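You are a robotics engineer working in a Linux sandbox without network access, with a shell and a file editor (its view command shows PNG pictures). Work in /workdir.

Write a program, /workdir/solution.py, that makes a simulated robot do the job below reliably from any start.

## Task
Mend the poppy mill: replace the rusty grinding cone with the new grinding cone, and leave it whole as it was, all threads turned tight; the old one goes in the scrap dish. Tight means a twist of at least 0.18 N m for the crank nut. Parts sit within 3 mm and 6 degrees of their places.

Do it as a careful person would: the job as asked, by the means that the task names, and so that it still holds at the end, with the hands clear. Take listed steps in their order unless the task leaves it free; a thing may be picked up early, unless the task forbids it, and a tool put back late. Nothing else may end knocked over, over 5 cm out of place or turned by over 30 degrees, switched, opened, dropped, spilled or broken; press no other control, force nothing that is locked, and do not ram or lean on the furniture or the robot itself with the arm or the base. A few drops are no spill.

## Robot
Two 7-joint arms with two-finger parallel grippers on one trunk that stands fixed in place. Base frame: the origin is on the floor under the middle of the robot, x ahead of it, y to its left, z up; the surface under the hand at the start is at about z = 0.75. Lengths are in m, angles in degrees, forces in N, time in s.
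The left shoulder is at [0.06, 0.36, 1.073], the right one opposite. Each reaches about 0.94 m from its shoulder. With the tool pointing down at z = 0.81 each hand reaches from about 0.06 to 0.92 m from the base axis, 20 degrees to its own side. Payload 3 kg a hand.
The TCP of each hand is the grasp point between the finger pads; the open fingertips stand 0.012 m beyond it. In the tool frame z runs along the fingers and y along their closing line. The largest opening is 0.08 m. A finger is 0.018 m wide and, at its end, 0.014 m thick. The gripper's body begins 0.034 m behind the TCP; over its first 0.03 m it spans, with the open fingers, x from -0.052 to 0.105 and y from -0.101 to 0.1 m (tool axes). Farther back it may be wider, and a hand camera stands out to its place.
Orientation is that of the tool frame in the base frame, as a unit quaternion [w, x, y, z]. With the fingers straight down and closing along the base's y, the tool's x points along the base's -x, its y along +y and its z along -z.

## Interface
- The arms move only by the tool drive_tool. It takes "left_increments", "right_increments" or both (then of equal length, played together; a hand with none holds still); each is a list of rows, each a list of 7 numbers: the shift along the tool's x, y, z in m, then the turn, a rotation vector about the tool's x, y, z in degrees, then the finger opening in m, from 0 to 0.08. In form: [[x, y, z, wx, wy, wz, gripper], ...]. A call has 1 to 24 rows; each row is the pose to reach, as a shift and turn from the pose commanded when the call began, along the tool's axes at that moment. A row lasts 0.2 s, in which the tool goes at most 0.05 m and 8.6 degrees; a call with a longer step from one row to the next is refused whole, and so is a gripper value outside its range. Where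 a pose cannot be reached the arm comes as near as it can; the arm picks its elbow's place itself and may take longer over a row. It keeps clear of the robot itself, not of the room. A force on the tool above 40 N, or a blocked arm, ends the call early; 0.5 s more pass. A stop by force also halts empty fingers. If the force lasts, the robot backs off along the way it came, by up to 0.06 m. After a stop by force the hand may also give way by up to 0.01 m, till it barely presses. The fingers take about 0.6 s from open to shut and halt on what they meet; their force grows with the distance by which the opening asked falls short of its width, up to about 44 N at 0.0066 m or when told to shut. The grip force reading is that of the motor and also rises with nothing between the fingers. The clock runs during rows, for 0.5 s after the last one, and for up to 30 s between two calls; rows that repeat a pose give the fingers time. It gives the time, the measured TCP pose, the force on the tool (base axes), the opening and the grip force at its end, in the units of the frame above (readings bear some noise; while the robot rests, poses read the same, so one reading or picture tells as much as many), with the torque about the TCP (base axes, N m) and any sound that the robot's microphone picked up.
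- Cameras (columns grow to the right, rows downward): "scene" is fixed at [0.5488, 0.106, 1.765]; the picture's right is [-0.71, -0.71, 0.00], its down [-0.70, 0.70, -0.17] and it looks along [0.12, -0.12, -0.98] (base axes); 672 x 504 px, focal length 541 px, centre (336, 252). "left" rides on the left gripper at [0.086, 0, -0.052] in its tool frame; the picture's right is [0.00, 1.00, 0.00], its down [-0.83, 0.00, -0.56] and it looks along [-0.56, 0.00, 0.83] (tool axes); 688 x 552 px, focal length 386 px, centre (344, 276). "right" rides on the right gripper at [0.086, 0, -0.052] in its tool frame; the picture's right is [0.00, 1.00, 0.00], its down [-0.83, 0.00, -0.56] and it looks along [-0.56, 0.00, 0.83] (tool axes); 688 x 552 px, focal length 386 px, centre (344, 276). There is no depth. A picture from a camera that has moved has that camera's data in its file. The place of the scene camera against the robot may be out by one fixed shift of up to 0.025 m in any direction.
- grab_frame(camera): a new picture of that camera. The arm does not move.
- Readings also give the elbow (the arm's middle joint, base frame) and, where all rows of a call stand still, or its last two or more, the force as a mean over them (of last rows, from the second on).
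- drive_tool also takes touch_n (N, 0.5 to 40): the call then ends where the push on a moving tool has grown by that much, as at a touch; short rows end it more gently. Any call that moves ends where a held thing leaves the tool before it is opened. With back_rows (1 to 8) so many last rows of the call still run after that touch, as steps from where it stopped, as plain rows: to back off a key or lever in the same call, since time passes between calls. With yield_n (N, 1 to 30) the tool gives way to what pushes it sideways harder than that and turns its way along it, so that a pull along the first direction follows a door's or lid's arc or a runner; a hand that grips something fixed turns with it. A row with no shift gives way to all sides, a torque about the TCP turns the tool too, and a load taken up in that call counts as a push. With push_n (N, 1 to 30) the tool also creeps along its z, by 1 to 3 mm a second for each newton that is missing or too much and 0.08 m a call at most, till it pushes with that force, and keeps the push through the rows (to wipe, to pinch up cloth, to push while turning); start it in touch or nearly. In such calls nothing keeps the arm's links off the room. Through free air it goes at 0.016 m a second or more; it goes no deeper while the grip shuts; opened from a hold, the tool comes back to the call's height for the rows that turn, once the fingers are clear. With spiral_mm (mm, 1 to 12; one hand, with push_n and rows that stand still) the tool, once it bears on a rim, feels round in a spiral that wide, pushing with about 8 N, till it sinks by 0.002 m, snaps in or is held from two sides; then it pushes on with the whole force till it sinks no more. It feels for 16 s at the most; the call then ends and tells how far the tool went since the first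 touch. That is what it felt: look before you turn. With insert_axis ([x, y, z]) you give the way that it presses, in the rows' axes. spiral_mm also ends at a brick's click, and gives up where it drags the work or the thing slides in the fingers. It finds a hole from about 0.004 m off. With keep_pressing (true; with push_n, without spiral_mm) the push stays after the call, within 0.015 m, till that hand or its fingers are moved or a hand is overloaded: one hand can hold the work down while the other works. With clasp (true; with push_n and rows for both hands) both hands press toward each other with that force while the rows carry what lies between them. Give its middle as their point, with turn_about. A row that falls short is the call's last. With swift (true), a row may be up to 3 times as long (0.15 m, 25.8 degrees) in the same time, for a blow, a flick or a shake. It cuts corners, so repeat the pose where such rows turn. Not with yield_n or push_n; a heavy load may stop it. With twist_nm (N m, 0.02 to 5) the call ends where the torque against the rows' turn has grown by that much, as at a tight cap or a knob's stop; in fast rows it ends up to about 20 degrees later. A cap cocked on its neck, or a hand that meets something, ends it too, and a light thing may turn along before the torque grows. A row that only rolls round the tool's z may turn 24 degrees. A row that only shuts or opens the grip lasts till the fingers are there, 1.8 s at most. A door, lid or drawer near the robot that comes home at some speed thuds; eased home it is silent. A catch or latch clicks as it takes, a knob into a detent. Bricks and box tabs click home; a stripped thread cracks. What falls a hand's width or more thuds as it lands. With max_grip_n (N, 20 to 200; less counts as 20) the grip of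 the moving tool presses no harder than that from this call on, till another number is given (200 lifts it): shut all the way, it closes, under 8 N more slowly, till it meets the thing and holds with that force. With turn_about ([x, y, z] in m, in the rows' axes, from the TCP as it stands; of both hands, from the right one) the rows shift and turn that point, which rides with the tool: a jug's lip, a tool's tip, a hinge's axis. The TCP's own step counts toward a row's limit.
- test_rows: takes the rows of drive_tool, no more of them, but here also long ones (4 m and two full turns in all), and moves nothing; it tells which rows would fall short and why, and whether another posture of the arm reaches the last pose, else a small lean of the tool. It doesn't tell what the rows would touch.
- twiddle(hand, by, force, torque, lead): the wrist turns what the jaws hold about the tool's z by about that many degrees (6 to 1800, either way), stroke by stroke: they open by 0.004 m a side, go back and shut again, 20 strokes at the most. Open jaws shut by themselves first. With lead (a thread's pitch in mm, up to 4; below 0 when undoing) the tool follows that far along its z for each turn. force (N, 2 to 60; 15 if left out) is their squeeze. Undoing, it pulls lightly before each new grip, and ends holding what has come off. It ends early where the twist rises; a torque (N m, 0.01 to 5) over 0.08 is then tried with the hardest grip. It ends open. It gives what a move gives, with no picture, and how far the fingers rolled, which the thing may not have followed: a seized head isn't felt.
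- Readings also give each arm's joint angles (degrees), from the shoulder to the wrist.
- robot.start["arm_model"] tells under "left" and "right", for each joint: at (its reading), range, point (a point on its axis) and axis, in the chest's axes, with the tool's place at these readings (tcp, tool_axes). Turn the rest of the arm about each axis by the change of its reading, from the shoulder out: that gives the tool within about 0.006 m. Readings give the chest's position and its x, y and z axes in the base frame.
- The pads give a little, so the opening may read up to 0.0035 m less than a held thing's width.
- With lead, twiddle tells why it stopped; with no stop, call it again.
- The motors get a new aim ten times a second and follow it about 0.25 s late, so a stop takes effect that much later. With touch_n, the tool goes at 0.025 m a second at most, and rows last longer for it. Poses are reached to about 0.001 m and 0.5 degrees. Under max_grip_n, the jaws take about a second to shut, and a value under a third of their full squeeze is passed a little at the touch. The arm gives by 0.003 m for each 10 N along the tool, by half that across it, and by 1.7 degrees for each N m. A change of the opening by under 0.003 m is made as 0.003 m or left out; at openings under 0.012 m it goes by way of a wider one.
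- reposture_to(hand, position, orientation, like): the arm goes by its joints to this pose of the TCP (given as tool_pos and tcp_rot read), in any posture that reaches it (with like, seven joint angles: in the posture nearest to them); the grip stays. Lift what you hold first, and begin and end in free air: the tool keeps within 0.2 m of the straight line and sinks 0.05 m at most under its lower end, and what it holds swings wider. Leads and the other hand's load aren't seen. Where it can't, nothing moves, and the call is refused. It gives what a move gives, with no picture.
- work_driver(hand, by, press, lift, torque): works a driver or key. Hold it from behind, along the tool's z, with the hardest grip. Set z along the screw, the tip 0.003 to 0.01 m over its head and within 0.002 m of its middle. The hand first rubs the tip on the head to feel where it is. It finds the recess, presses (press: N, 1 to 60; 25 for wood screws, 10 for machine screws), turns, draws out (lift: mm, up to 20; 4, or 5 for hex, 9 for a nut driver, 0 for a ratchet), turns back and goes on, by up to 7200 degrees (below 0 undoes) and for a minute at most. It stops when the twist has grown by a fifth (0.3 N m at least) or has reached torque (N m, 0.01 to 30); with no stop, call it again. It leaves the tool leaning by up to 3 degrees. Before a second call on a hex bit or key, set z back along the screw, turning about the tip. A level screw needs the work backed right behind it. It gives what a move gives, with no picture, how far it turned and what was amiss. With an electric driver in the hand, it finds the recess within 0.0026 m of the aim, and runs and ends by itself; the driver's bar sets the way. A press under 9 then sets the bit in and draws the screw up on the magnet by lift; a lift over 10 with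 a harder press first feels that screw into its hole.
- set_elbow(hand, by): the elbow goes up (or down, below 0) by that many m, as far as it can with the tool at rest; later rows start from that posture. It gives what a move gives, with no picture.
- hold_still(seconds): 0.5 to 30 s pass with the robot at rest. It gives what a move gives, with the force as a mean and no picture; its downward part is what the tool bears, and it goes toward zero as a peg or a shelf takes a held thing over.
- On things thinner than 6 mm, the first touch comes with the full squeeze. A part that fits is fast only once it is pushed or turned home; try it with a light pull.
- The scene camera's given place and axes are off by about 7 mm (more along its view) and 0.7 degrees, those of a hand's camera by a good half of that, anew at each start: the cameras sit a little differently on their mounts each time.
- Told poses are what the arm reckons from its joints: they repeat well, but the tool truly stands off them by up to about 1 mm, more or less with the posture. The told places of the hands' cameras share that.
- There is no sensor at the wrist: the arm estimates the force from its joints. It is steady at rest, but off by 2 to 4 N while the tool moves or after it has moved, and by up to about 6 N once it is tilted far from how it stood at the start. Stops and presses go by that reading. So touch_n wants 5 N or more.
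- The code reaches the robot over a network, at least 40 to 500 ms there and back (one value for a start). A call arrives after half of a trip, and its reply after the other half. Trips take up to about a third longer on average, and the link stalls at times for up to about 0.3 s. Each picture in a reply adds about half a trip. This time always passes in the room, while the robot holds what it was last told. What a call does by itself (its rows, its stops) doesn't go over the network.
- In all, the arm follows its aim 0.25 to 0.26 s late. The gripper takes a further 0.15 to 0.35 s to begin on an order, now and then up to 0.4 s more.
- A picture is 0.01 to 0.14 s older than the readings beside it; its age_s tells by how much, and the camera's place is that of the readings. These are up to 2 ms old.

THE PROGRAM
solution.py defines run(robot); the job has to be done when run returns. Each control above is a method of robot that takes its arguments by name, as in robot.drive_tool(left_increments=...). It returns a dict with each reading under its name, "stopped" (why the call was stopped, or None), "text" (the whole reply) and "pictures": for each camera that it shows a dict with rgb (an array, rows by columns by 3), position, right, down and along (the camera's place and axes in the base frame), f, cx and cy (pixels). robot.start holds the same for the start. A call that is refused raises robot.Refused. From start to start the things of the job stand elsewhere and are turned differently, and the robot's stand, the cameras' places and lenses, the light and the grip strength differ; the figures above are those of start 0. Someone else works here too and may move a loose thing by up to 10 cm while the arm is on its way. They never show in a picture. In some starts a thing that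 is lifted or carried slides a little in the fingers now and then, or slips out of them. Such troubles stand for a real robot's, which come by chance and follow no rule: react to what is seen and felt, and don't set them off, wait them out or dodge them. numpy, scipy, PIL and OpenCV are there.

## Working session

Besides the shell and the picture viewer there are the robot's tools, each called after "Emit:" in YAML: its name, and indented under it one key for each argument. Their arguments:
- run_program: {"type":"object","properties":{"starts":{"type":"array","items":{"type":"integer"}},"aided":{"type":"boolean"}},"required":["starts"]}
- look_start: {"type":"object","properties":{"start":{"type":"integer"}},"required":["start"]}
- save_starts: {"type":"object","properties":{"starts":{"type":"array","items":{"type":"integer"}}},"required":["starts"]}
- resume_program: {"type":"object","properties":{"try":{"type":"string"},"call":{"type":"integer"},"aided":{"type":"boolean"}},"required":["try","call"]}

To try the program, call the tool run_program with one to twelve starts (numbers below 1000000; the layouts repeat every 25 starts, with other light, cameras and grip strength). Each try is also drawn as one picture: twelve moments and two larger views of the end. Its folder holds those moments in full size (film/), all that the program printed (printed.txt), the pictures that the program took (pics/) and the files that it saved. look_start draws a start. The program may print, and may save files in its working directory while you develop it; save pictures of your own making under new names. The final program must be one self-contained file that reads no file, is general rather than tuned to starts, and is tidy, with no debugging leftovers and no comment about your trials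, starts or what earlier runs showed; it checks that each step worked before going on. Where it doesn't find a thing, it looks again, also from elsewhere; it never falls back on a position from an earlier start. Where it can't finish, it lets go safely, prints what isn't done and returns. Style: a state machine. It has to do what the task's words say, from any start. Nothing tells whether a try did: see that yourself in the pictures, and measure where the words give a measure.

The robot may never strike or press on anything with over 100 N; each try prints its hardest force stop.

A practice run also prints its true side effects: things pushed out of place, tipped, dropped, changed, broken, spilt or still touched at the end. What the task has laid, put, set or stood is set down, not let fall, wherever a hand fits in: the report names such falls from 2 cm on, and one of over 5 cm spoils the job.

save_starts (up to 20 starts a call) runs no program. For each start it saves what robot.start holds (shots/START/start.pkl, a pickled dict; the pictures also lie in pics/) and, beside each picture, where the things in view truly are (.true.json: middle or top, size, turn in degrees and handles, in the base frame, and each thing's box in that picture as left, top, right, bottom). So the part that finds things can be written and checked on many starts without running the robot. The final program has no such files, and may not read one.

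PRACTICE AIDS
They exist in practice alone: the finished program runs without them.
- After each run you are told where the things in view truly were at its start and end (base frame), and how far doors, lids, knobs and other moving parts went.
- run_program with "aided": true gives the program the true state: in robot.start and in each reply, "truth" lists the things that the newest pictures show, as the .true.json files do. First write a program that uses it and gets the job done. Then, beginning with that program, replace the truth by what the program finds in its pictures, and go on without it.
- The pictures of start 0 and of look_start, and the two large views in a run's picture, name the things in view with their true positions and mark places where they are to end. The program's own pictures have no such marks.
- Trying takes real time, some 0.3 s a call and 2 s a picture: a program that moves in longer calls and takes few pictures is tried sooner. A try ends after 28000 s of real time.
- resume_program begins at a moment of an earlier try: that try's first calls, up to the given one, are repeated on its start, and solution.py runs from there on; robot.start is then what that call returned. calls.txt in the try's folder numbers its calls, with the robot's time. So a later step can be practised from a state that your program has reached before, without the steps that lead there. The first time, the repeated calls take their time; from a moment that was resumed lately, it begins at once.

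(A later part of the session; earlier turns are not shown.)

```bash
cd /workdir; cat > dev/a.py <<'E'
import json,pickle,glob,cv2,numpy as np
for s in range(25):
    T={}
    for c in ['scene','left','right']:
        for th in json.load(open(f'shots/{s}/pics/000_{c}.true.json'))['things']: T[th['name']]=th
    st=pickle.load(open(f'shots/{s}/start.pkl','rb'))
    g=lambda n:(T[n].get('centre',T[n].get('top')),T[n]['yaw']) if n in T else None
    print(s,'nut',g('crank nut'),'crank',g('mill crank'),'cone',g('grinding cone'),'dish',g('dish'), 'L',st['left_tool_pos'],'R',st['right_tool_pos'], st['right_tcp_rot'])
E
python3 dev/a.py
```

```text
0 nut ([0.765, 0.02, 0.898], -90.0) crank ([0.765, -0.022, 0.897], -90.0) cone ([0.633, -0.185, 0.784], 134.0) dish ([0.71, 0.225, 0.766], -90.0) L [0.5321, 0.2901, 1.0619] R [0.6181, -0.3116, 1.0727] [0.0, 0.001, 1.0, 0.0]
1 nut ([0.765, -0.08, 0.898], -90.0) crank ([0.765, -0.122, 0.897], -90.0) cone ([0.695, -0.246, 0.784], -116.0) dish ([0.71, 0.125, 0.766], -90.0) L [0.5964, 0.1876, 1.095] R [0.5311, -0.2516, 1.0645] [0.0, 0.0, 1.0, 0.0]
2 nut ([0.765, 0.02, 0.898], -90.0) crank ([0.765, -0.021, 0.897], -90.0) cone ([0.696, -0.208, 0.784], 126.0) dish ([0.71, 0.225, 0.766], -90.0) L [0.5476, 0.2196, 1.0911] R [0.543, -0.2257, 1.1229] [0.001, 0.0, 1.0, 0.0]
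3 nut ([0.765, -0.08, 0.898], -90.0) crank ([0.765, -0.121, 0.897], -90.0) cone ([0.638, -0.216, 0.784], 93.0) dish ([0.71, 0.125, 0.766], -90.0) L [0.5687, 0.1938, 1.1126] R [0.5403, -0.3059, 1.0877] [-0.001, 0.0, 1.0, 0.0]
4 nut ([0.765, -0.08, 0.898], -90.0) crank ([0.765, -0.122, 0.897], -90.0) cone ([0.705, -0.199, 0.784], 165.0) dish ([0.71, 0.125, 0.766], -90.0) L [0.4893, 0.1894, 1.1409] R [0.6059, -0.3383, 1.0818] [0.0, 0.0, 1.0, 0.0]
5 nut ([0.765, -0.08, 0.898], -90.0) crank ([0.765, -0.122, 0.897], -90.0) cone ([0.645, -0.118, 0.784], 54.0) dish ([0.71, 0.125, 0.766], -90.0) L [0.5455, 0.1275, 1.1496] R [0.541, -0.2636, 1.1188] [0.0, 0.0, 1.0, 0.0]
6 nut ([0.765, 0.07, 0.898], -90.0) crank ([0.765, 0.028, 0.897], -90.0) cone ([0.699, -0.057, 0.784], 158.0) dish ([0.71, 0.275, 0.766], -90.0) L [0.4782, 0.2334, 1.164] R [0.5188, -0.1178, 1.1221] [0.0, 0.0, 1.0, 0.0]
7 nut ([0.765, 0.02, 0.898], -90.0) crank ([0.765, -0.022, 0.897], -90.0) cone ([0.642, -0.051, 0.784], 161.0) dish ([0.71, 0.225, 0.766], -90.0) L [0.6348, 0.2344, 1.1369] R [0.6159, -0.2352, 1.082] [-0.001, -0.001, 1.0, 0.0]
8 nut ([0.815, 0.12, 0.898], -90.0) crank ([0.815, 0.079, 0.897], -90.0) cone ([0.785, -0.051, 0.784], -112.0) dish ([0.76, 0.325, 0.766], -90.0) L [0.4887, 0.3243, 1.068] R [0.6536, -0.2092, 1.1664] [0.0, 0.0, 1.0, 0.0]
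9 nut ([0.765, 0.02, 0.898], -90.0) crank ([0.765, -0.022, 0.897], -90.0) cone ([0.727, -0.151, 0.784], 21.0) dish ([0.71, 0.225, 0.766], -90.0) L [0.5949, 0.2791, 1.0642] R [0.6206, -0.2509, 1.1445] [-0.001, 0.0, 1.0, 0.0]
10 nut ([0.765, 0.02, 0.898], -90.0) crank ([0.765, -0.022, 0.897], -90.0) cone ([0.656, -0.138, 0.784], -47.0) dish ([0.71, 0.225, 0.766], -90.0) L [0.4957, 0.2347, 1.0674] R [0.5731, -0.1997, 1.083] [0.0, 0.0, 1.0, 0.0]
11 nut ([0.765, -0.08, 0.898], -90.0) crank ([0.765, -0.122, 0.897], -90.0) cone ([0.651, -0.26, 0.784], -70.0) dish ([0.71, 0.125, 0.766], -90.0) L [0.5212, 0.1598, 1.0913] R [0.5142, -0.2677, 1.1067] [0.0, 0.0, 1.0, 0.0]
12 nut ([0.765, -0.08, 0.898], -90.0) crank ([0.765, -0.122, 0.897], -90.0) cone ([0.701, -0.225, 0.784], 165.0) dish ([0.71, 0.125, 0.766], -90.0) L [0.6526, 0.2433, 1.149] R [0.4874, -0.2216, 1.153] [0.0, 0.0, 1.0, 0.0]
13 nut ([0.765, -0.08, 0.898], -90.0) crank ([0.765, -0.122, 0.897], -90.0) cone ([0.663, -0.225, 0.784], 113.0) dish ([0.71, 0.125, 0.766], -90.0) L [0.5098, 0.2045, 1.0752] R [0.5035, -0.3094, 1.0878] [0.0, 0.0, 1.0, 0.0]
14 nut ([0.765, 0.02, 0.898], -90.0) crank ([0.765, -0.022, 0.897], -90.0) cone ([0.698, -0.209, 0.784], -14.0) dish ([0.71, 0.225, 0.766], -90.0) L [0.4901, 0.1628, 1.1131] R [0.5228, -0.2032, 1.1467] [0.0, 0.0, 1.0, 0.0]
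15 nut ([0.765, -0.03, 0.898], -90.0) crank ([0.765, -0.072, 0.897], -90.0) cone ([0.636, -0.253, 0.784], 110.0) dish ([0.71, 0.175, 0.766], -90.0) L [0.5459, 0.1559, 1.0744] R [0.4562, -0.2789, 1.0848] [0.0, 0.0, 1.0, 0.0]
16 nut ([0.765, -0.03, 0.898], -90.0) crank ([0.765, -0.072, 0.897], -90.0) cone ([0.731, -0.237, 0.784], 61.0) dish ([0.71, 0.175, 0.766], -90.0) L [0.5136, 0.2364, 1.1086] R [0.5173, -0.2683, 1.1653] [0.0, 0.0, 1.0, 0.0]
17 nut ([0.765, -0.08, 0.898], -90.0) crank ([0.765, -0.121, 0.897], -90.0) cone ([0.665, -0.222, 0.784], 175.0) dish ([0.71, 0.125, 0.766], -90.0) L [0.5371, 0.1956, 1.0866] R [0.4684, -0.2931, 1.1447] [0.0, 0.0, 1.0, 0.0]
18 nut ([0.765, 0.02, 0.898], -90.0) crank ([0.765, -0.022, 0.897], -90.0) cone ([0.615, -0.159, 0.779], -23.0) dish ([0.71, 0.225, 0.766], -90.0) L [0.6364, 0.2452, 1.1655] R [0.5783, -0.2908, 1.0983] [0.0, 0.001, 1.0, 0.0]
19 nut ([0.765, 0.07, 0.898], -90.0) crank ([0.765, 0.028, 0.897], -90.0) cone ([0.68, -0.203, 0.784], 67.0) dish ([0.71, 0.275, 0.766], -90.0) L [0.5536, 0.3026, 1.0716] R [0.5841, -0.1507, 1.0963] [0.0, 0.001, 1.0, 0.0]
20 nut ([0.765, 0.07, 0.898], -90.0) crank ([0.765, 0.028, 0.897], -90.0) cone ([0.647, 0.032, 0.784], 177.0) dish ([0.71, 0.275, 0.766], -90.0) L [0.5659, 0.2917, 1.0876] R [0.5192, -0.1864, 1.1497] [0.0, 0.0, 1.0, 0.0]
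21 nut ([0.765, -0.03, 0.898], -90.0) crank ([0.765, -0.072, 0.897], -90.0) cone ([0.694, -0.262, 0.784], 69.0) dish ([0.71, 0.175, 0.766], -90.0) L [0.5993, 0.1873, 1.1489] R [0.4841, -0.2421, 1.1696] [-0.001, 0.002, 1.0, 0.0]
22 nut ([0.765, -0.08, 0.898], -90.0) crank ([0.765, -0.122, 0.897], -90.0) cone ([0.685, -0.249, 0.784], -54.0) dish ([0.71, 0.125, 0.766], -90.0) L [0.5619, 0.1899, 1.1047] R [0.5574, -0.2743, 1.1217] [-0.001, 0.0, 1.0, 0.0]
23 nut ([0.765, 0.02, 0.898], -90.0) crank ([0.765, -0.022, 0.897], -90.0) cone ([0.73, -0.137, 0.784], 6.0) dish ([0.71, 0.225, 0.766], -90.0) L [0.4597, 0.2592, 1.1635] R [0.5149, -0.1619, 1.1375] [0.001, 0.0, 1.0, 0.0]
24 nut ([0.765, -0.03, 0.898], -90.0) crank ([0.765, -0.072, 0.897], -90.0) cone ([0.713, -0.267, 0.784], -173.0) dish ([0.71, 0.175, 0.766], -90.0) L [0.5107, 0.212, 1.1119] R [0.5899, -0.3134, 1.1157] [0.0, 0.0, 1.0, 0.0]
```

```bash
cd /workdir; cat > dev/a.py <<'E'
import json,pickle,glob,cv2,numpy as np
tiles=[]
for s in range(25):
    row=[]
    for c in ['scene','right']:
        T={th['name']:th for th in json.load(open(f'shots/{s}/pics/000_{c}.true.json'))['things']}
        im=cv2.imread(f'shots/{s}/pics/000_{c}.png')
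        if 'grinding cone' in T:
            th=T['grinding cone']; b=th['box']; cx=(b[0]+b[2])//2; cy=(b[1]+b[3])//2
            if th['tilt']!=0: print(s,th)
            t=cv2.getRectSubPix(im,(64,64),(cx,cy)); t=cv2.resize(t,(150,150),interpolation=cv2.INTER_CUBIC)
        else: t=np.zeros((150,150,3),np.uint8)
        cv2.putText(t,str(s),(2,14),0,0.5,(0,255,0),1)
        tiles.append(t)
cv2.imwrite('dev/m1.png',np.vstack([np.hstack(tiles[i*10:i*10+10]) for i in range(5)]))
E
python3 dev/a.py
```

```text
18 {'name': 'grinding cone', 'centre': [0.615, -0.159, 0.779], 'size': [0.044, 0.044, 0.044], 'yaw': -23.0, 'tilt': 28, 'foot_top_z': [0.746, 0.812], 'box': [337, 334, 364, 360]}
18 {'name': 'grinding cone', 'centre': [0.615, -0.159, 0.779], 'size': [0.044, 0.044, 0.044], 'yaw': -23.0, 'tilt': 28, 'foot_top_z': [0.746, 0.812], 'box': [450, 145, 496, 188]}
```

View /workdir/dev/m1.png

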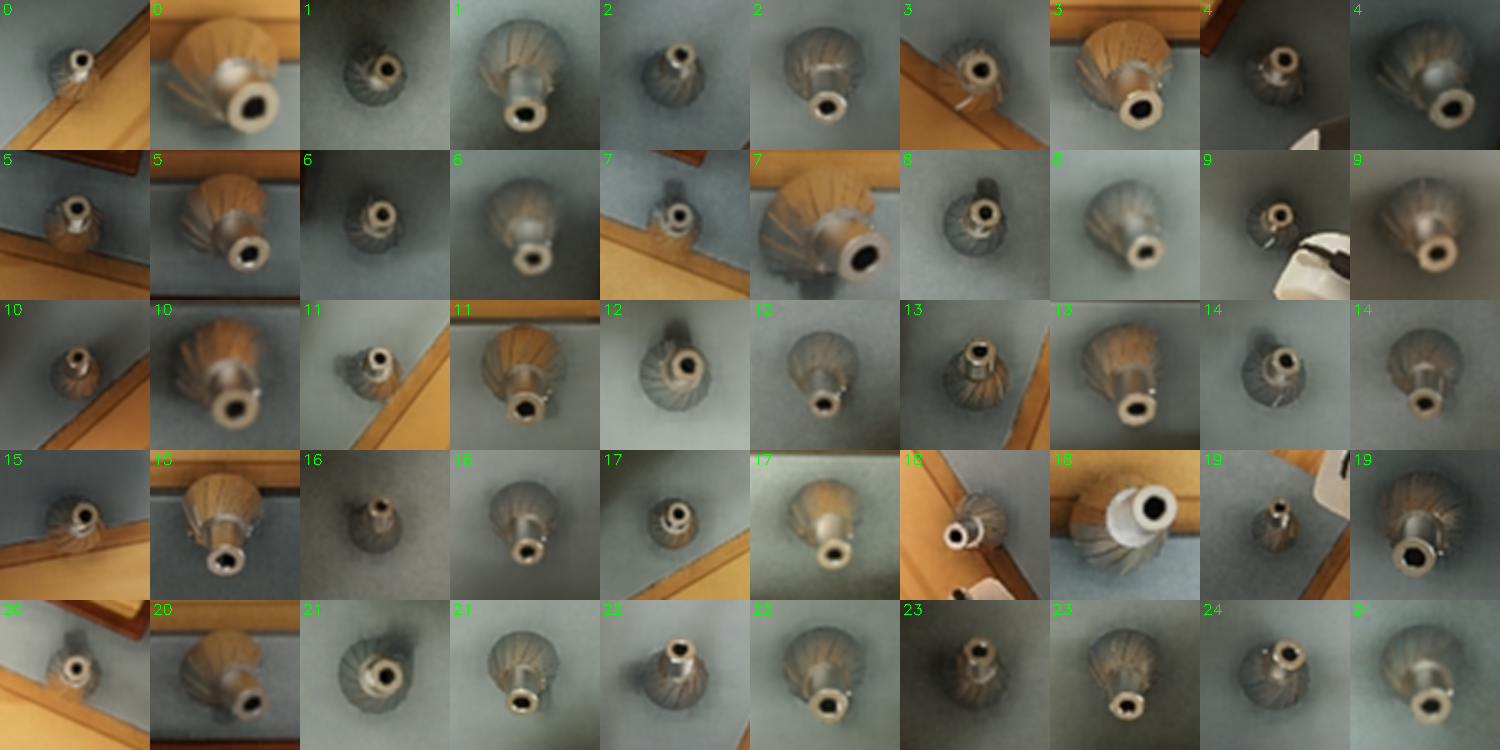

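```bash
cd /workdir; cat > dev/lib0.py <<'E'
import numpy as np, cv2, pickle
from scipy.spatial.transform import Rotation as Rot

DOWN = np.array([[-1., 0, 0], [0, 1, 0], [0, 0, -1]])
def rz(a): return Rot.from_euler('z', a, degrees=True).as_matrix()
def ry(a): return Rot.from_euler('y', a, degrees=True).as_matrix()
def rx(a): return Rot.from_euler('x', a, degrees=True).as_matrix()
def qmat(q): return Rot.from_quat([q[1], q[2], q[3], q[0]]).as_matrix()
def mquat(R):
    q = Rot.from_matrix(R).as_quat(); return [float(q[3]), float(q[0]), float(q[1]), float(q[2])]
def down(yaw=0, pitch=0): return rz(yaw) @ ry(pitch) @ DOWN
np.set_printoptions(precision=4, suppress=True)
class Arm:
    def __init__(s, robot, side):
        s.r = robot; s.side = side; s.take(robot.start); s.g = min(0.08, s.gap); s.n = 0
    def take(s, o):
        s.o = o; s.p = np.array(o[s.side + '_tool_pos']); s.R = qmat(o[s.side + '_tcp_rot'])
        s.f = np.array(o[s.side + '_contact_force']); s.t = np.array(o[s.side + '_wrist_torque'])
        s.gap = o[s.side + '_finger_gap']; s.gf = o[s.side + '_grasp_force']; s.q = o[s.side + '_joint angles']
        return o
    def log(s, tag=''):
        e = Rot.from_matrix(s.R @ DOWN.T).as_euler('xyz', degrees=True)
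        print(f"[{s.o['clock']:.1f}] {tag}: p{s.p} e{np.round(e,2)} f{s.f} t{s.t} gap {s.gap} gf {s.gf} q{s.q} stop={s.o['stopped']}")
    def drive(s, rows, **kw):
        return s.take(s.r.drive_tool(**{s.side + '_increments': [[float(v) for v in r] for r in rows]}, **kw))
    def move(s, p=None, R=None, g=None, step=0.04, astep=8, hold=0, **kw):
        p = s.p if p is None else np.array(p, float); R = s.R if R is None else R
        if g is not None: s.g = g
        while True:
            d = s.R.T @ (p - s.p); w = Rot.from_matrix(s.R.T @ R).as_rotvec(degrees=True)
            n = max(1, int(np.ceil(max(np.linalg.norm(d) / step, np.linalg.norm(w) / astep))))
            m = min(n, 24 - hold)
            rows = [list(d * k / n) + list(w * k / n) + [s.g] for k in range(1, m + 1)]
            rows += [rows[-1]] * hold
            o = s.drive(rows, **kw)
            if m == n or o['stopped']: return o
    def grip(s, g, **kw):
        s.g = g; return s.drive([[0, 0, 0, 0, 0, 0, g]], **kw)
    def snap(s, name, cam=None):
        cam = cam or s.side
        o = s.r.grab_frame(camera=cam); pic = o['pictures'][cam]
        cv2.imwrite(f'{name}.png', np.asarray(pic['rgb'])[:, :, ::-1])
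        d = dict(pic); d['p'] = s.p; d['R'] = s.R; d['truth'] = o.get('truth'); d['gap'] = s.gap
        pickle.dump(d, open(f'{name}.pkl', 'wb'))
        return pic
    def aim(s, target, dist, yaw=0, pitch=0):
        R = down(yaw, pitch); al = R @ np.array([-0.5614, 0, 0.8276])
        return np.array(target) - al * dist - R @ np.array([0.086, 0, -0.052]), R
def truth(o):
    t = o['truth']
    if isinstance(t, dict): t = t['things']
    return {x['name']: x for x in t}
E
cat > dev/e1.py <<'E'
def run(robot):
    a = Arm(robot, 'right'); T = truth(robot.start)
    print(robot.start['truth'])
    m = np.array(T['crank nut']['centre']); c = np.array(T['grinding cone']['centre'])
    o = a.move([m[0], m[1], 1.0], down()); a.log('over'); print(o['text']); print(o.keys(), o['pictures'].keys())
    a.snap('a_over')
    a.move([m[0], m[1], 0.945], down()); a.log('over'); a.snap('a_close')
    a.move([m[0], m[1], 1.0], down())
    p, R = a.aim(m, 0.16, 0, 34); a.move(p, R); a.log('vertical'); a.snap('a_vert')
    p, R = a.aim(m - [0, 0, .02], 0.19, 0, -30); a.move(p + [0, 0, .03], R); a.move(p, R); a.log('side'); a.snap('a_side')
    a.move([m[0] - .05, m[1], 1.0], down())
    a.move([m[0], m[1], 0.97], down(90)); a.log('y90'); a.snap('a_y90')
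    a.move([m[0], m[1], 0.97], down(0)); 
    a.move([c[0], c[1], 0.97], down(0)); 
    a.move([c[0], c[1], 0.84], down(0)); a.log('cone'); a.snap('a_cone')
    p, R = a.aim(c + [0, 0, .022], 0.12, 0, 34); a.move(p, R); a.log('vertical'); a.snap('a_conev')
    a.move([c[0], c[1], 1.0], down(0));
    a.move([0.86, m[1], 1.05], down(0, -15)); a.log('sheet'); a.snap('a_sheet')
E
cat dev/lib0.py dev/e1.py > solution.py
```

```text
(no output)
```

Emit:
run_program:
  starts: [0]
  aided: true

```text
start 0: the program ran to its end; ended at 28 s after 22 calls; force stops 0; side effects: none; picture: runs/003_start0/film.png
truly, at the start (base frame, m): grinding cone middle [0.633, -0.185, 0.784], turned 134.0 degrees; bearing bridge middle [0.765, 0.02, 0.871], turned -90.0 degrees; mill crank middle [0.765, -0.022, 0.897], turned -90.0 degrees; crank nut middle [0.765, 0.02, 0.898], turned -90.0 degrees; rusty grinding cone middle [0.765, 0.02, 0.844], turned -90.0 degrees; dish top [0.71, 0.225, 0.766], turned -90.0 degrees; scrap dish middle [0.71, 0.225, 0.771], turned -90.0 degrees; poppy mill middle [0.765, 0.02, 0.832], turned -90.0 degrees
truly, at the end (base frame, m): grinding cone middle [0.633, -0.185, 0.784], turned 134.0 degrees; bearing bridge middle [0.765, 0.02, 0.871], turned -90.0 degrees; mill crank middle [0.765, -0.022, 0.897], turned -90.0 degrees; crank nut middle [0.765, 0.02, 0.898], turned -90.0 degrees; rusty grinding cone middle [0.765, 0.02, 0.844], turned -90.0 degrees; dish top [0.71, 0.225, 0.766], turned -90.0 degrees; poppy mill middle [0.765, 0.02, 0.832], turned -90.0 degrees; mill work board middle [0.795, 0.02, 0.756], turned -90.0 degrees; mill leaflet middle [1.085, 0.02, 0.883], turned -90.0 degrees; scrap dish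 middle [0.71, 0.225, 0.771], turned -90.0 degrees
.16, 0.1, -0.1]
left_finger_gap: 0.0802
left_grasp_force: 0.0
left_joint angles: [3.0, -11.4, 5.3, 132.8, 1.2, 58.6, 7.5]
left_elbow: [0.0781, 0.352, 1.3991]
right_tool_pos: [0.7615, 0.0138, 1.0026]
right_tcp_rot: [0.002, 0.001, 1.0, 0.0]
right_contact_force: [0.6, 0.7, -0.2]
right_wrist_torque: [-0.14, -0.12, 0.02]
right_finger_gap: 0.0802
right_grasp_force: 0.2
right_joint angles: [26.3, 64.0, 6.3, 27.7, -5.8, 88.3, 29.3]
right_elbow: [0.3429, -0.2101, 1.1383]
right hand out of reach, approached as far as the arm can: row 10 (row 10: the arm is stretched; short by 0.008 m and 0.0 degrees)
right joints allow a turn about the tool's z of: [90.0, -240.0]
chest position: [-0.0001, -0.0001, 1.073]
chest axes: [[1.0, 0.0001, 0.0001], [-0.0001, 1.0, 0.0], [-0.0001, 0.0, 1.0]]
dict_keys(['stopped', 'text', 'clock', 'left_tool_pos', 'left_tcp_rot', 'left_contact_force', 'left_wrist_torque', 'left_finger_gap', 'left_grasp_force', 'left_joint angles', 'left_elbow', 'right_tool_pos', 'right_tcp_rot', 'right_contact_force', 'right_wrist_torque', 'right_finger_gap', 'right_grasp_force', 'right_joint angles', 'right_elbow', 'right hand out of reach, approached as far as the arm can', "right joints allow a turn about the tool's z of", 'chest position', 'chest axes', 'truth', 'pictures']) dict_keys([])
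[4.2] over: p[0.7636 0.0197 0.9448] e[0. 0. 0.] f[0.6 1.1 0.5] t[-0.15 -0.12 -0.08] gap 0.0802 gf 0.1 q[25.8, 63.4, 6.7, 37.4, -6.2, 79.5, 30.0] stop=None
[6.9] vertical: p[0.7637 0.0188 0.971 ] e[-0.11 -0.   -0.11] f[ 0.1  1.  -1.6] t[-0.22 -0.04 -0.2 ] gap 0.0802 gf 0.0 q[26.6, 68.4, 6.9, 24.3, -6.5, 87.5, 29.5] stop=None
[10.3] side: p[0.6942 0.0209 0.9588] e[ -0.16 -29.91   0.16] f[ 2.1  1.4 -1.5] t[-0.15  0.05  0.18] gap 0.0802 gf 0.1 q[42.8, 31.3, -12.3, 100.5, -23.4, 25.4, 52.8] stop=None
[15.2] y90: p[0.7634 0.019  0.9695] e[ 0.16 -0.   90.16] f[-0.3  2.2 -1.2] t[-0.26 -0.16  0.03] gap 0.0802 gf 0.0 q[25.6, 68.4, 10.7, 24.7, -9.8, 87.5, -60.1] stop=None
[21.3] cone: p[ 0.6328 -0.1854  0.841 ] e[0.   0.11 0.46] f[-0.5  1.8 -0.1] t[-0.52 -0.13  0.15] gap 0.0802 gf 0.0 q[25.1, 28.4, -8.1, 116.4, 6.7, 35.8, 12.0] stop=None
[23.3] vertical: p[ 0.6749 -0.1849  0.8349] e[ 0.05 34.08 -0.22] f[-0.8  1.3  1.7] t[-0.32 -0.41  0.01] gap 0.0802 gf 0.1 q[16.1, 55.8, -4.2, 65.5, 10.7, 92.4, 10.0] stop=None
[27.8] sheet: p[ 0.8151 -0.0187  1.0397] e[ -0.36 -12.17   0.15] f[ 0.7 -0.5 -1.3] t[-0.07  0.    0.17] gap 0.0802 gf 0.2 q[27.1, 63.0, -5.2, 27.1, -0.7, 79.0, 25.1] stop=None
```

```bash
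cd /workdir; ls -R runs/003_start0 | head -70; cat runs/003_start0/calls.txt; head -c 1500 runs/003_start0/printed.txt
```

```text
runs/003_start0:
a_close.pkl
a_close.png
a_cone.pkl
a_cone.png
a_conev.pkl
a_conev.png
a_over.pkl
a_over.png
a_sheet.pkl
a_sheet.png
a_side.pkl
a_side.png
a_vert.pkl
a_vert.png
a_y90.pkl
a_y90.png
calls.txt
film
film.png
pics
printed.txt
solution.py

runs/003_start0/film:
00_0s.png
01_0s.png
02_6s.png
03_6s.png
04_12s.png
05_12s.png
06_20s.png
07_20s.png
08_25s.png
09_25s.png
10_28s.png
11_28s.png

runs/003_start0/pics:
000_left.json
000_left.png
000_right.json
000_right.png
000_scene.json
000_scene.png
002_right.json
002_right.png
004_right.json
004_right.png
008_right.json
008_right.png
011_right.json
011_right.png
015_right.json
015_right.png
020_right.json
020_right.png
022_right.json
022_right.png
026_right.json
026_right.png
1 2.8 s drive_tool
2 3.0 s grab_frame
3 4.2 s drive_tool
4 4.4 s grab_frame
5 6.0 s drive_tool
6 6.9 s drive_tool
7 7.1 s grab_frame
8 9.3 s drive_tool
9 10.3 s drive_tool
10 10.5 s grab_frame
11 12.1 s drive_tool
12 15.2 s drive_tool
13 15.4 s grab_frame
14 16.5 s drive_tool
15 19.8 s drive_tool
16 21.3 s drive_tool
17 21.5 s grab_frame
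18 23.3 s drive_tool
19 23.5 s grab_frame
20 25.3 s drive_tool
21 27.8 s drive_tool
22 28.0 s grab_frame
[{'name': 'grinding cone', 'centre': [0.633, -0.185, 0.784], 'size': [0.044, 0.044, 0.044], 'yaw': 134.0, 'tilt': 0, 'foot_top_z': [0.762, 0.806]}, {'name': 'bearing bridge', 'centre': [0.765, 0.02, 0.871], 'size': [0.156, 0.022, 0.009], 'yaw': -90.0, 'tilt': 0, 'foot_top_z': [0.867, 0.876]}, {'name': 'mill crank', 'centre': [0.765, -0.022, 0.897], 'size': [0.105, 0.023, 0.042], 'yaw': -90.0, 'tilt': 0, 'foot_top_z': [0.876, 0.918]}, {'name': 'crank nut', 'centre': [0.765, 0.02, 0.898], 'size': [0.028, 0.028, 0.016], 'yaw': -90.0, 'tilt': 0, 'foot_top_z': [0.89, 0.906]}, {'name': 'rusty grinding cone', 'centre': [0.765, 0.02, 0.844], 'size': [0.044, 0.044, 0.044], 'yaw': -90.0, 'tilt': 0, 'foot_top_z': [0.822, 0.866]}, {'name': 'dish', 'top': [0.71, 0.225, 0.766], 'size': [0.104, 0.104], 'yaw': -90.0}, {'name': 'scrap dish', 'centre': [0.71, 0.225, 0.771], 'size': [0.11, 0.11, 0.018], 'yaw': -90.0, 'tilt': 0, 'foot_top_z': [0.762, 0.78]}, {'name': 'poppy mill', 'centre': [0.765, 0.02, 0.832], 'size': [0.152, 0.15, 0.14], 'yaw': -90.0, 'tilt': 0, 'foot_top_z': [0.762, 0.902]}]
[2.8] over: p[0.7615 0.0138 1.0026] e[ 0.   -0.23 -0.11] f[ 0.6  0.7 -0.2] t[-0.14 -0.12  0.02] gap 0.0802 gf 0.2 q[26.3, 64.0, 6.3, 27.7, -5.8, 88.3, 29.3] stop=None
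clock: 2.8
left_tool_pos: [0.532, 0.2902, 1.0621]
left_tcp_rot: [0.0, 0.0, 1.0, 0.0]
left_contact_force: [0.4, -0.2, -0.6]
left_wrist_torque: [-0.16, 0.1, -0.1]
left_finger_gap: 0.0802
left_grasp_force: 0.0
left_joint angles: [3.0, -11.4, 5
```

```bash
cd /workdir; cat > dev/mont.py <<'E'
import sys,cv2,numpy as np
out=sys.argv[1]; cols=int(sys.argv[2]); sc=float(sys.argv[3])
ims=[]
for f in sys.argv[4:]:
    crop=None
    if '@' in f:
        f,c=f.split('@'); crop=[int(v) for v in c.split(',')]
    im=cv2.imread(f)
    if crop: im=im[crop[1]:crop[3],crop[0]:crop[2]]
    im=cv2.resize(im,None,fx=sc,fy=sc,interpolation=cv2.INTER_CUBIC if sc>1 else cv2.INTER_AREA)
    cv2.putText(im,'/'.join(f.split('/')[-2:])[-34:],(3,14),0,0.45,(0,255,0),1)
    ims.append(im)
h=max(i.shape[0] for i in ims); w=max(i.shape[1] for i in ims)
ims=[cv2.copyMakeBorder(i,0,h-i.shape[0],0,w-i.shape[1],cv2.BORDER_CONSTANT) for i in ims]
while len(ims)%cols: ims.append(np.zeros_like(ims[0]))
cv2.imwrite(out,np.vstack([np.hstack(ims[i:i+cols]) for i in range(0,len(ims),cols)]))
E
R=runs/003_start0; python3 dev/mont.py dev/m1.png 2 1 $R/a_close.png $R/a_side.png $R/a_y90.png $R/a_sheet.png $R/a_cone.png $R/a_conev.png
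```

```text
(no output)
```

View /workdir/dev/m1.png

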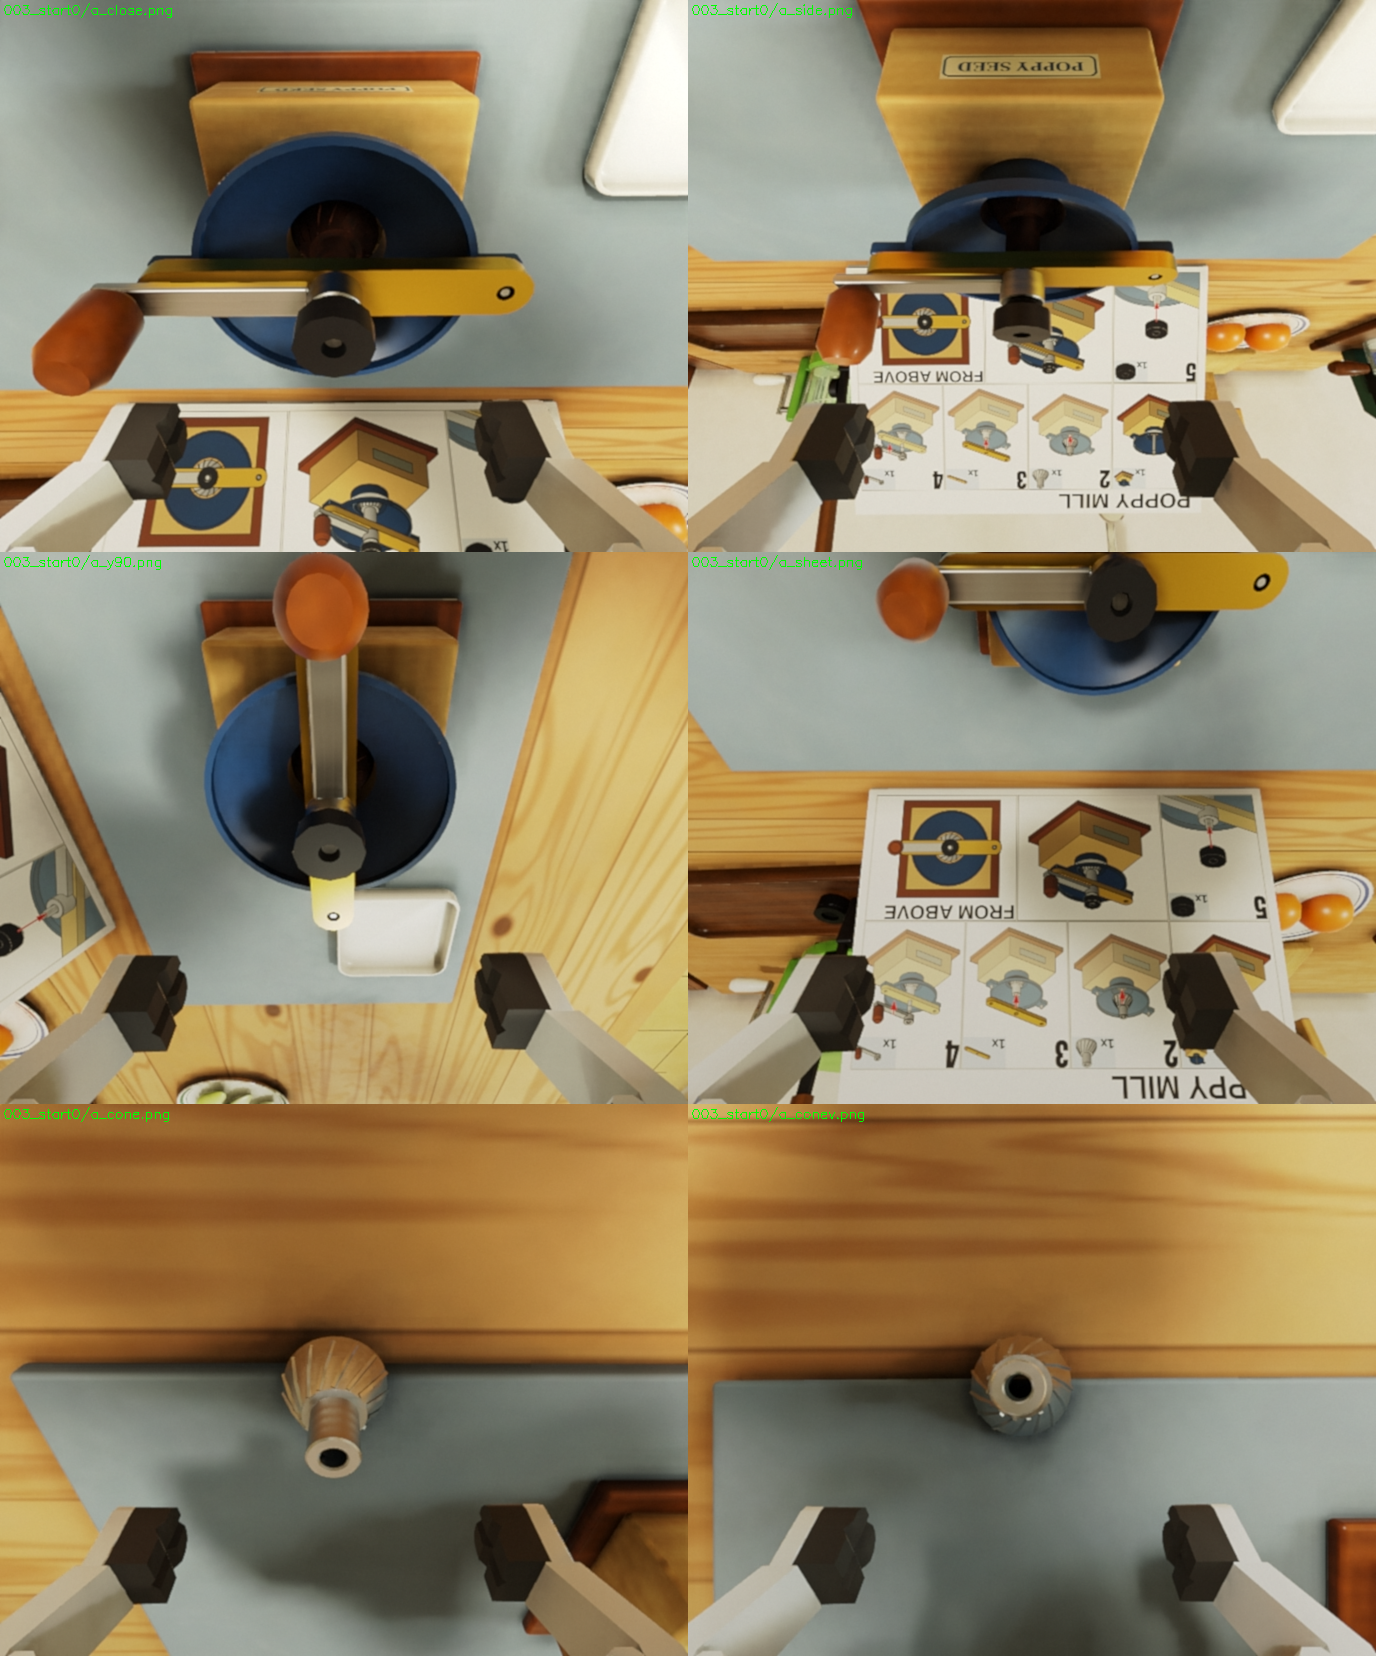

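```bash
cd /workdir; cat > dev/e2.py <<'E'
def brief(o):
    keep=[l for l in o['text'].split('\n') if not l.startswith(('left_','right_','chest','clock'))]
    print('   >>',' | '.join(keep))
def tr(o):
    for n,t in truth(o).items():
        if n in ('crank nut','mill crank','bearing bridge','rusty grinding cone','grinding cone','poppy mill'): print('      ',n,t['centre'],t['yaw'],t['tilt'])
def run(robot):
    a = Arm(robot, 'left'); T = truth(robot.start)
    m = np.array(T['crank nut']['centre'])
    a.move([m[0]-.02, m[1], 0.97], down(-30)); a.move([m[0], m[1], 0.95], down(0), g=0.045); a.log('over')
    a.move([m[0], m[1], 0.904], down(0), step=0.01, touch_n=8); a.log('at nut'); a.snap('n0')
    o = a.grip(0.0, max_grip_n=30); a.log('grip'); brief(o); a.snap('n1')
    for k in range(4):
        o = a.take(robot.twiddle(hand='left', by=-720, force=30, lead=-1.25)); a.log('tw'); brief(o); a.snap(f'n2{k}'); tr(robot.grab_frame(camera='left'))
        if a.gap < 0.03: break
    a.g = 0
    a.move(a.p + [0, 0, .03], step=0.005); a.log('lift'); a.snap('n3')
E
cat dev/lib0.py dev/e2.py > solution.py
```

```text
(no output)
```

Emit:
run_program:
  starts: [0]
  aided: true

```text
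start 0: the program ran to its end; ended at 231 s after 20 calls; force stops 0; side effects: pm nut is still touched; picture: runs/004_start0/film.png
truly, at the start (base frame, m): grinding cone middle [0.633, -0.185, 0.784], turned 134.0 degrees; bearing bridge middle [0.765, 0.02, 0.871], turned -90.0 degrees; mill crank middle [0.765, -0.022, 0.897], turned -90.0 degrees; crank nut middle [0.765, 0.02, 0.898], turned -90.0 degrees; rusty grinding cone middle [0.765, 0.02, 0.844], turned -90.0 degrees; dish top [0.71, 0.225, 0.766], turned -90.0 degrees; scrap dish middle [0.71, 0.225, 0.771], turned -90.0 degrees; poppy mill middle [0.765, 0.02, 0.832], turned -90.0 degrees
truly, at the end (base frame, m): grinding cone middle [0.633, -0.185, 0.784], turned 134.0 degrees; bearing bridge middle [0.765, 0.02, 0.871], turned -90.0 degrees; mill crank middle [0.765, -0.021, 0.897], turned -90.0 degrees; crank nut middle [0.765, 0.02, 0.942], turned 177.0 degrees; rusty grinding cone middle [0.765, 0.02, 0.844], turned -90.0 degrees; dish top [0.71, 0.225, 0.766], turned -90.0 degrees; poppy mill middle [0.765, 0.02, 0.832], turned -90.0 degrees; mill work board middle [0.795, 0.02, 0.756], turned -90.0 degrees; scrap dish middle [0.71, 0.225, 0.771], turned -90.0 degrees; mill leaflet middle [1.085, 0.02, 0.883], turned -90.0 degrees
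.11  0.46] f[-1.2  0.4 -1.5] t[-0.29 -0.16 -0.02] gap 0.0274 gf 26.5 q[21.9, 56.3, 7.1, 56.3, -6.4, 67.7, 28.7] stop=None
   >> left joints allow a turn about the tool's z of: [250.0, -100.0]
[80.7] tw: p[0.7651 0.0197 0.9062] e[ 0.23 -0.8  -0.23] f[-1.3  1.1 -0.9] t[-0.15 -0.04  0.05] gap 0.0422 gf 0.0 q[24.4, 55.3, 2.6, 57.5, -2.9, 66.6, 26.8] stop=None
   >> fingers rolled: -720.0 | strokes: 6
       grinding cone [0.633, -0.185, 0.784] 134.0 0
       bearing bridge [0.765, 0.02, 0.871] -90.0 0
       mill crank [0.765, -0.022, 0.897] -90.0 0
       crank nut [0.765, 0.02, 0.9] -90.0 0
       rusty grinding cone [0.765, 0.02, 0.844] -90.0 0
       poppy mill [0.765, 0.02, 0.832] -90.0 0
[145.0] tw: p[0.7649 0.0195 0.9087] e[ 0.91 -1.26  0.56] f[-3.1 -0.7 -1.5] t[-0.02 -0.25 -0.08] gap 0.0426 gf 0.0 q[25.5, 55.0, 1.0, 57.8, -2.4, 66.5, 27.5] stop=None
   >> fingers rolled: -720.0 | strokes: 5
       grinding cone [0.633, -0.185, 0.784] 134.0 0
       bearing bridge [0.765, 0.02, 0.871] -90.0 0
       mill crank [0.765, -0.022, 0.897] -90.0 0
       crank nut [0.765, 0.02, 0.903] -88.0 0
       rusty grinding cone [0.765, 0.02, 0.844] -90.0 0
       poppy mill [0.765, 0.02, 0.832] -90.0 0
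[207.8] tw: p[0.7646 0.0194 0.9112] e[ 1.03 -1.15  0.45] f[-1.6  0.3 -0.7] t[-0.08 -0.08 -0.01] gap 0.0422 gf 0.1 q[25.6, 54.9, 0.8, 57.5, -2.2, 67.0, 27.5] stop=None
   >> fingers rolled: -720.0 | strokes: 5
       grinding cone [0.633, -0.185, 0.784] 134.0 0
       bearing bridge [0.765, 0.02, 0.871] -90.0 0
       mill crank [0.765, -0.021, 0.897] -90.0 0
       crank nut [0.765, 0.02, 0.905] -84.0 0
       rusty grinding cone [0.765, 0.02, 0.844] -90.0 0
       poppy mill [0.765, 0.02, 0.832] -90.0 0
[227.2] tw: p[0.7647 0.0207 0.9177] e[-0.63 -1.27 80.84] f[-1.6 -1.1 -0.7] t[-0.06 -0.01  0.04] gap 0.0274 gf 26.3 q[32.4, 55.5, -11.6, 56.3, 8.7, 68.8, 103.5] stop=it has come off its thread and is still held
   >> fingers rolled: -260.0 | strokes: 2 | stopped: it has come off its thread and is still held
       grinding cone [0.633, -0.185, 0.784] 134.0 0
       bearing bridge [0.765, 0.02, 0.871] -90.0 0
       mill crank [0.765, -0.021, 0.897] -90.0 0
       crank nut [0.765, 0.02, 0.912] 177.0 3
       rusty grinding cone [0.765, 0.02, 0.844] -90.0 0
       poppy mill [0.765, 0.02, 0.832] -90.0 0
[230.8] lift: p[0.7645 0.0207 0.9469] e[-0.63 -1.27 80.84] f[-1.8  0.4 -2. ] t[-0.08 -0.2  -0.1 ] gap 0.0274 gf 26.2 q[32.3, 54.0, -11.7, 54.6, 8.4, 72.0, 103.6] stop=None
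```

```bash
cd /workdir; cat $(ls -d runs/* | tail -1)/printed.txt
```

```text
[5.5] over: p[0.7651 0.0186 0.9497] e[ 0.12 -0.11 -0.46] f[-2.4 -0.6 -0.3] t[ 0.06 -0.26 -0.14] gap 0.0448 gf 0.0 q[21.9, 54.3, 7.4, 53.2, -6.4, 72.8, 27.8] stop=None
[8.0] at nut: p[0.7652 0.0203 0.9036] e[ 0.11 -0.11  0.11] f[-1.9  1.4 -1.3] t[-0.28 -0.24  0.02] gap 0.0448 gf 0.1 q[21.8, 56.3, 7.1, 56.4, -6.5, 67.6, 28.4] stop=None
[10.9] grip: p[0.765  0.0191 0.9039] e[-0.   -0.11  0.46] f[-1.2  0.4 -1.5] t[-0.29 -0.16 -0.02] gap 0.0274 gf 26.5 q[21.9, 56.3, 7.1, 56.3, -6.4, 67.7, 28.7] stop=None
   >> left joints allow a turn about the tool's z of: [250.0, -100.0]
[80.7] tw: p[0.7651 0.0197 0.9062] e[ 0.23 -0.8  -0.23] f[-1.3  1.1 -0.9] t[-0.15 -0.04  0.05] gap 0.0422 gf 0.0 q[24.4, 55.3, 2.6, 57.5, -2.9, 66.6, 26.8] stop=None
   >> fingers rolled: -720.0 | strokes: 6
       grinding cone [0.633, -0.185, 0.784] 134.0 0
       bearing bridge [0.765, 0.02, 0.871] -90.0 0
       mill crank [0.765, -0.022, 0.897] -90.0 0
       crank nut [0.765, 0.02, 0.9] -90.0 0
       rusty grinding cone [0.765, 0.02, 0.844] -90.0 0
       poppy mill [0.765, 0.02, 0.832] -90.0 0
[145.0] tw: p[0.7649 0.0195 0.9087] e[ 0.91 -1.26  0.56] f[-3.1 -0.7 -1.5] t[-0.02 -0.25 -0.08] gap 0.0426 gf 0.0 q[25.5, 55.0, 1.0, 57.8, -2.4, 66.5, 27.5] stop=None
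   >> fingers rolled: -720.0 | strokes: 5
       grinding cone [0.633, -0.185, 0.784] 134.0 0
       bearing bridge [0.765, 0.02, 0.871] -90.0 0
       mill crank [0.765, -0.022, 0.897] -90.0 0
       crank nut [0.765, 0.02, 0.903] -88.0 0
       rusty grinding cone [0.765, 0.02, 0.844] -90.0 0
       poppy mill [0.765, 0.02, 0.832] -90.0 0
[207.8] tw: p[0.7646 0.0194 0.9112] e[ 1.03 -1.15  0.45] f[-1.6  0.3 -0.7] t[-0.08 -0.08 -0.01] gap 0.0422 gf 0.1 q[25.6, 54.9, 0.8, 57.5, -2.2, 67.0, 27.5] stop=None
   >> fingers rolled: -720.0 | strokes: 5
       grinding cone [0.633, -0.185, 0.784] 134.0 0
       bearing bridge [0.765, 0.02, 0.871] -90.0 0
       mill crank [0.765, -0.021, 0.897] -90.0 0
       crank nut [0.765, 0.02, 0.905] -84.0 0
       rusty grinding cone [0.765, 0.02, 0.844] -90.0 0
       poppy mill [0.765, 0.02, 0.832] -90.0 0
[227.2] tw: p[0.7647 0.0207 0.9177] e[-0.63 -1.27 80.84] f[-1.6 -1.1 -0.7] t[-0.06 -0.01  0.04] gap 0.0274 gf 26.3 q[32.4, 55.5, -11.6, 56.3, 8.7, 68.8, 103.5] stop=it has come off its thread and is still held
   >> fingers rolled: -260.0 | strokes: 2 | stopped: it has come off its thread and is still held
       grinding cone [0.633, -0.185, 0.784] 134.0 0
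       bearing bridge [0.765, 0.02, 0.871] -90.0 0
       mill crank [0.765, -0.021, 0.897] -90.0 0
       crank nut [0.765, 0.02, 0.912] 177.0 3
       rusty grinding cone [0.765, 0.02, 0.844] -90.0 0
       poppy mill [0.765, 0.02, 0.832] -90.0 0
[230.8] lift: p[0.7645 0.0207 0.9469] e[-0.63 -1.27 80.84] f[-1.8  0.4 -2. ] t[-0.08 -0.2  -0.1 ] gap 0.0274 gf 26.2 q[32.3, 54.0, -11.7, 54.6, 8.4, 72.0, 103.6] stop=None
```

```bash
cd /workdir; R=runs/004_start0; cat $R/calls.txt; python3 dev/mont.py dev/m1.png 2 1 $R/n0.png $R/n1.png $R/n22.png $R/n3.png
```

```text
1 3.2 s drive_tool
2 5.5 s drive_tool
3 8.0 s drive_tool
4 8.2 s grab_frame
5 10.9 s drive_tool
6 11.1 s grab_frame
7 80.7 s twiddle
8 80.9 s grab_frame
9 81.3 s grab_frame
10 145.0 s twiddle
11 145.2 s grab_frame
12 145.6 s grab_frame
13 207.8 s twiddle
14 207.9 s grab_frame
15 208.3 s grab_frame
16 227.2 s twiddle
17 227.5 s grab_frame
18 227.8 s grab_frame
19 230.8 s drive_tool
20 231.0 s grab_frame
```

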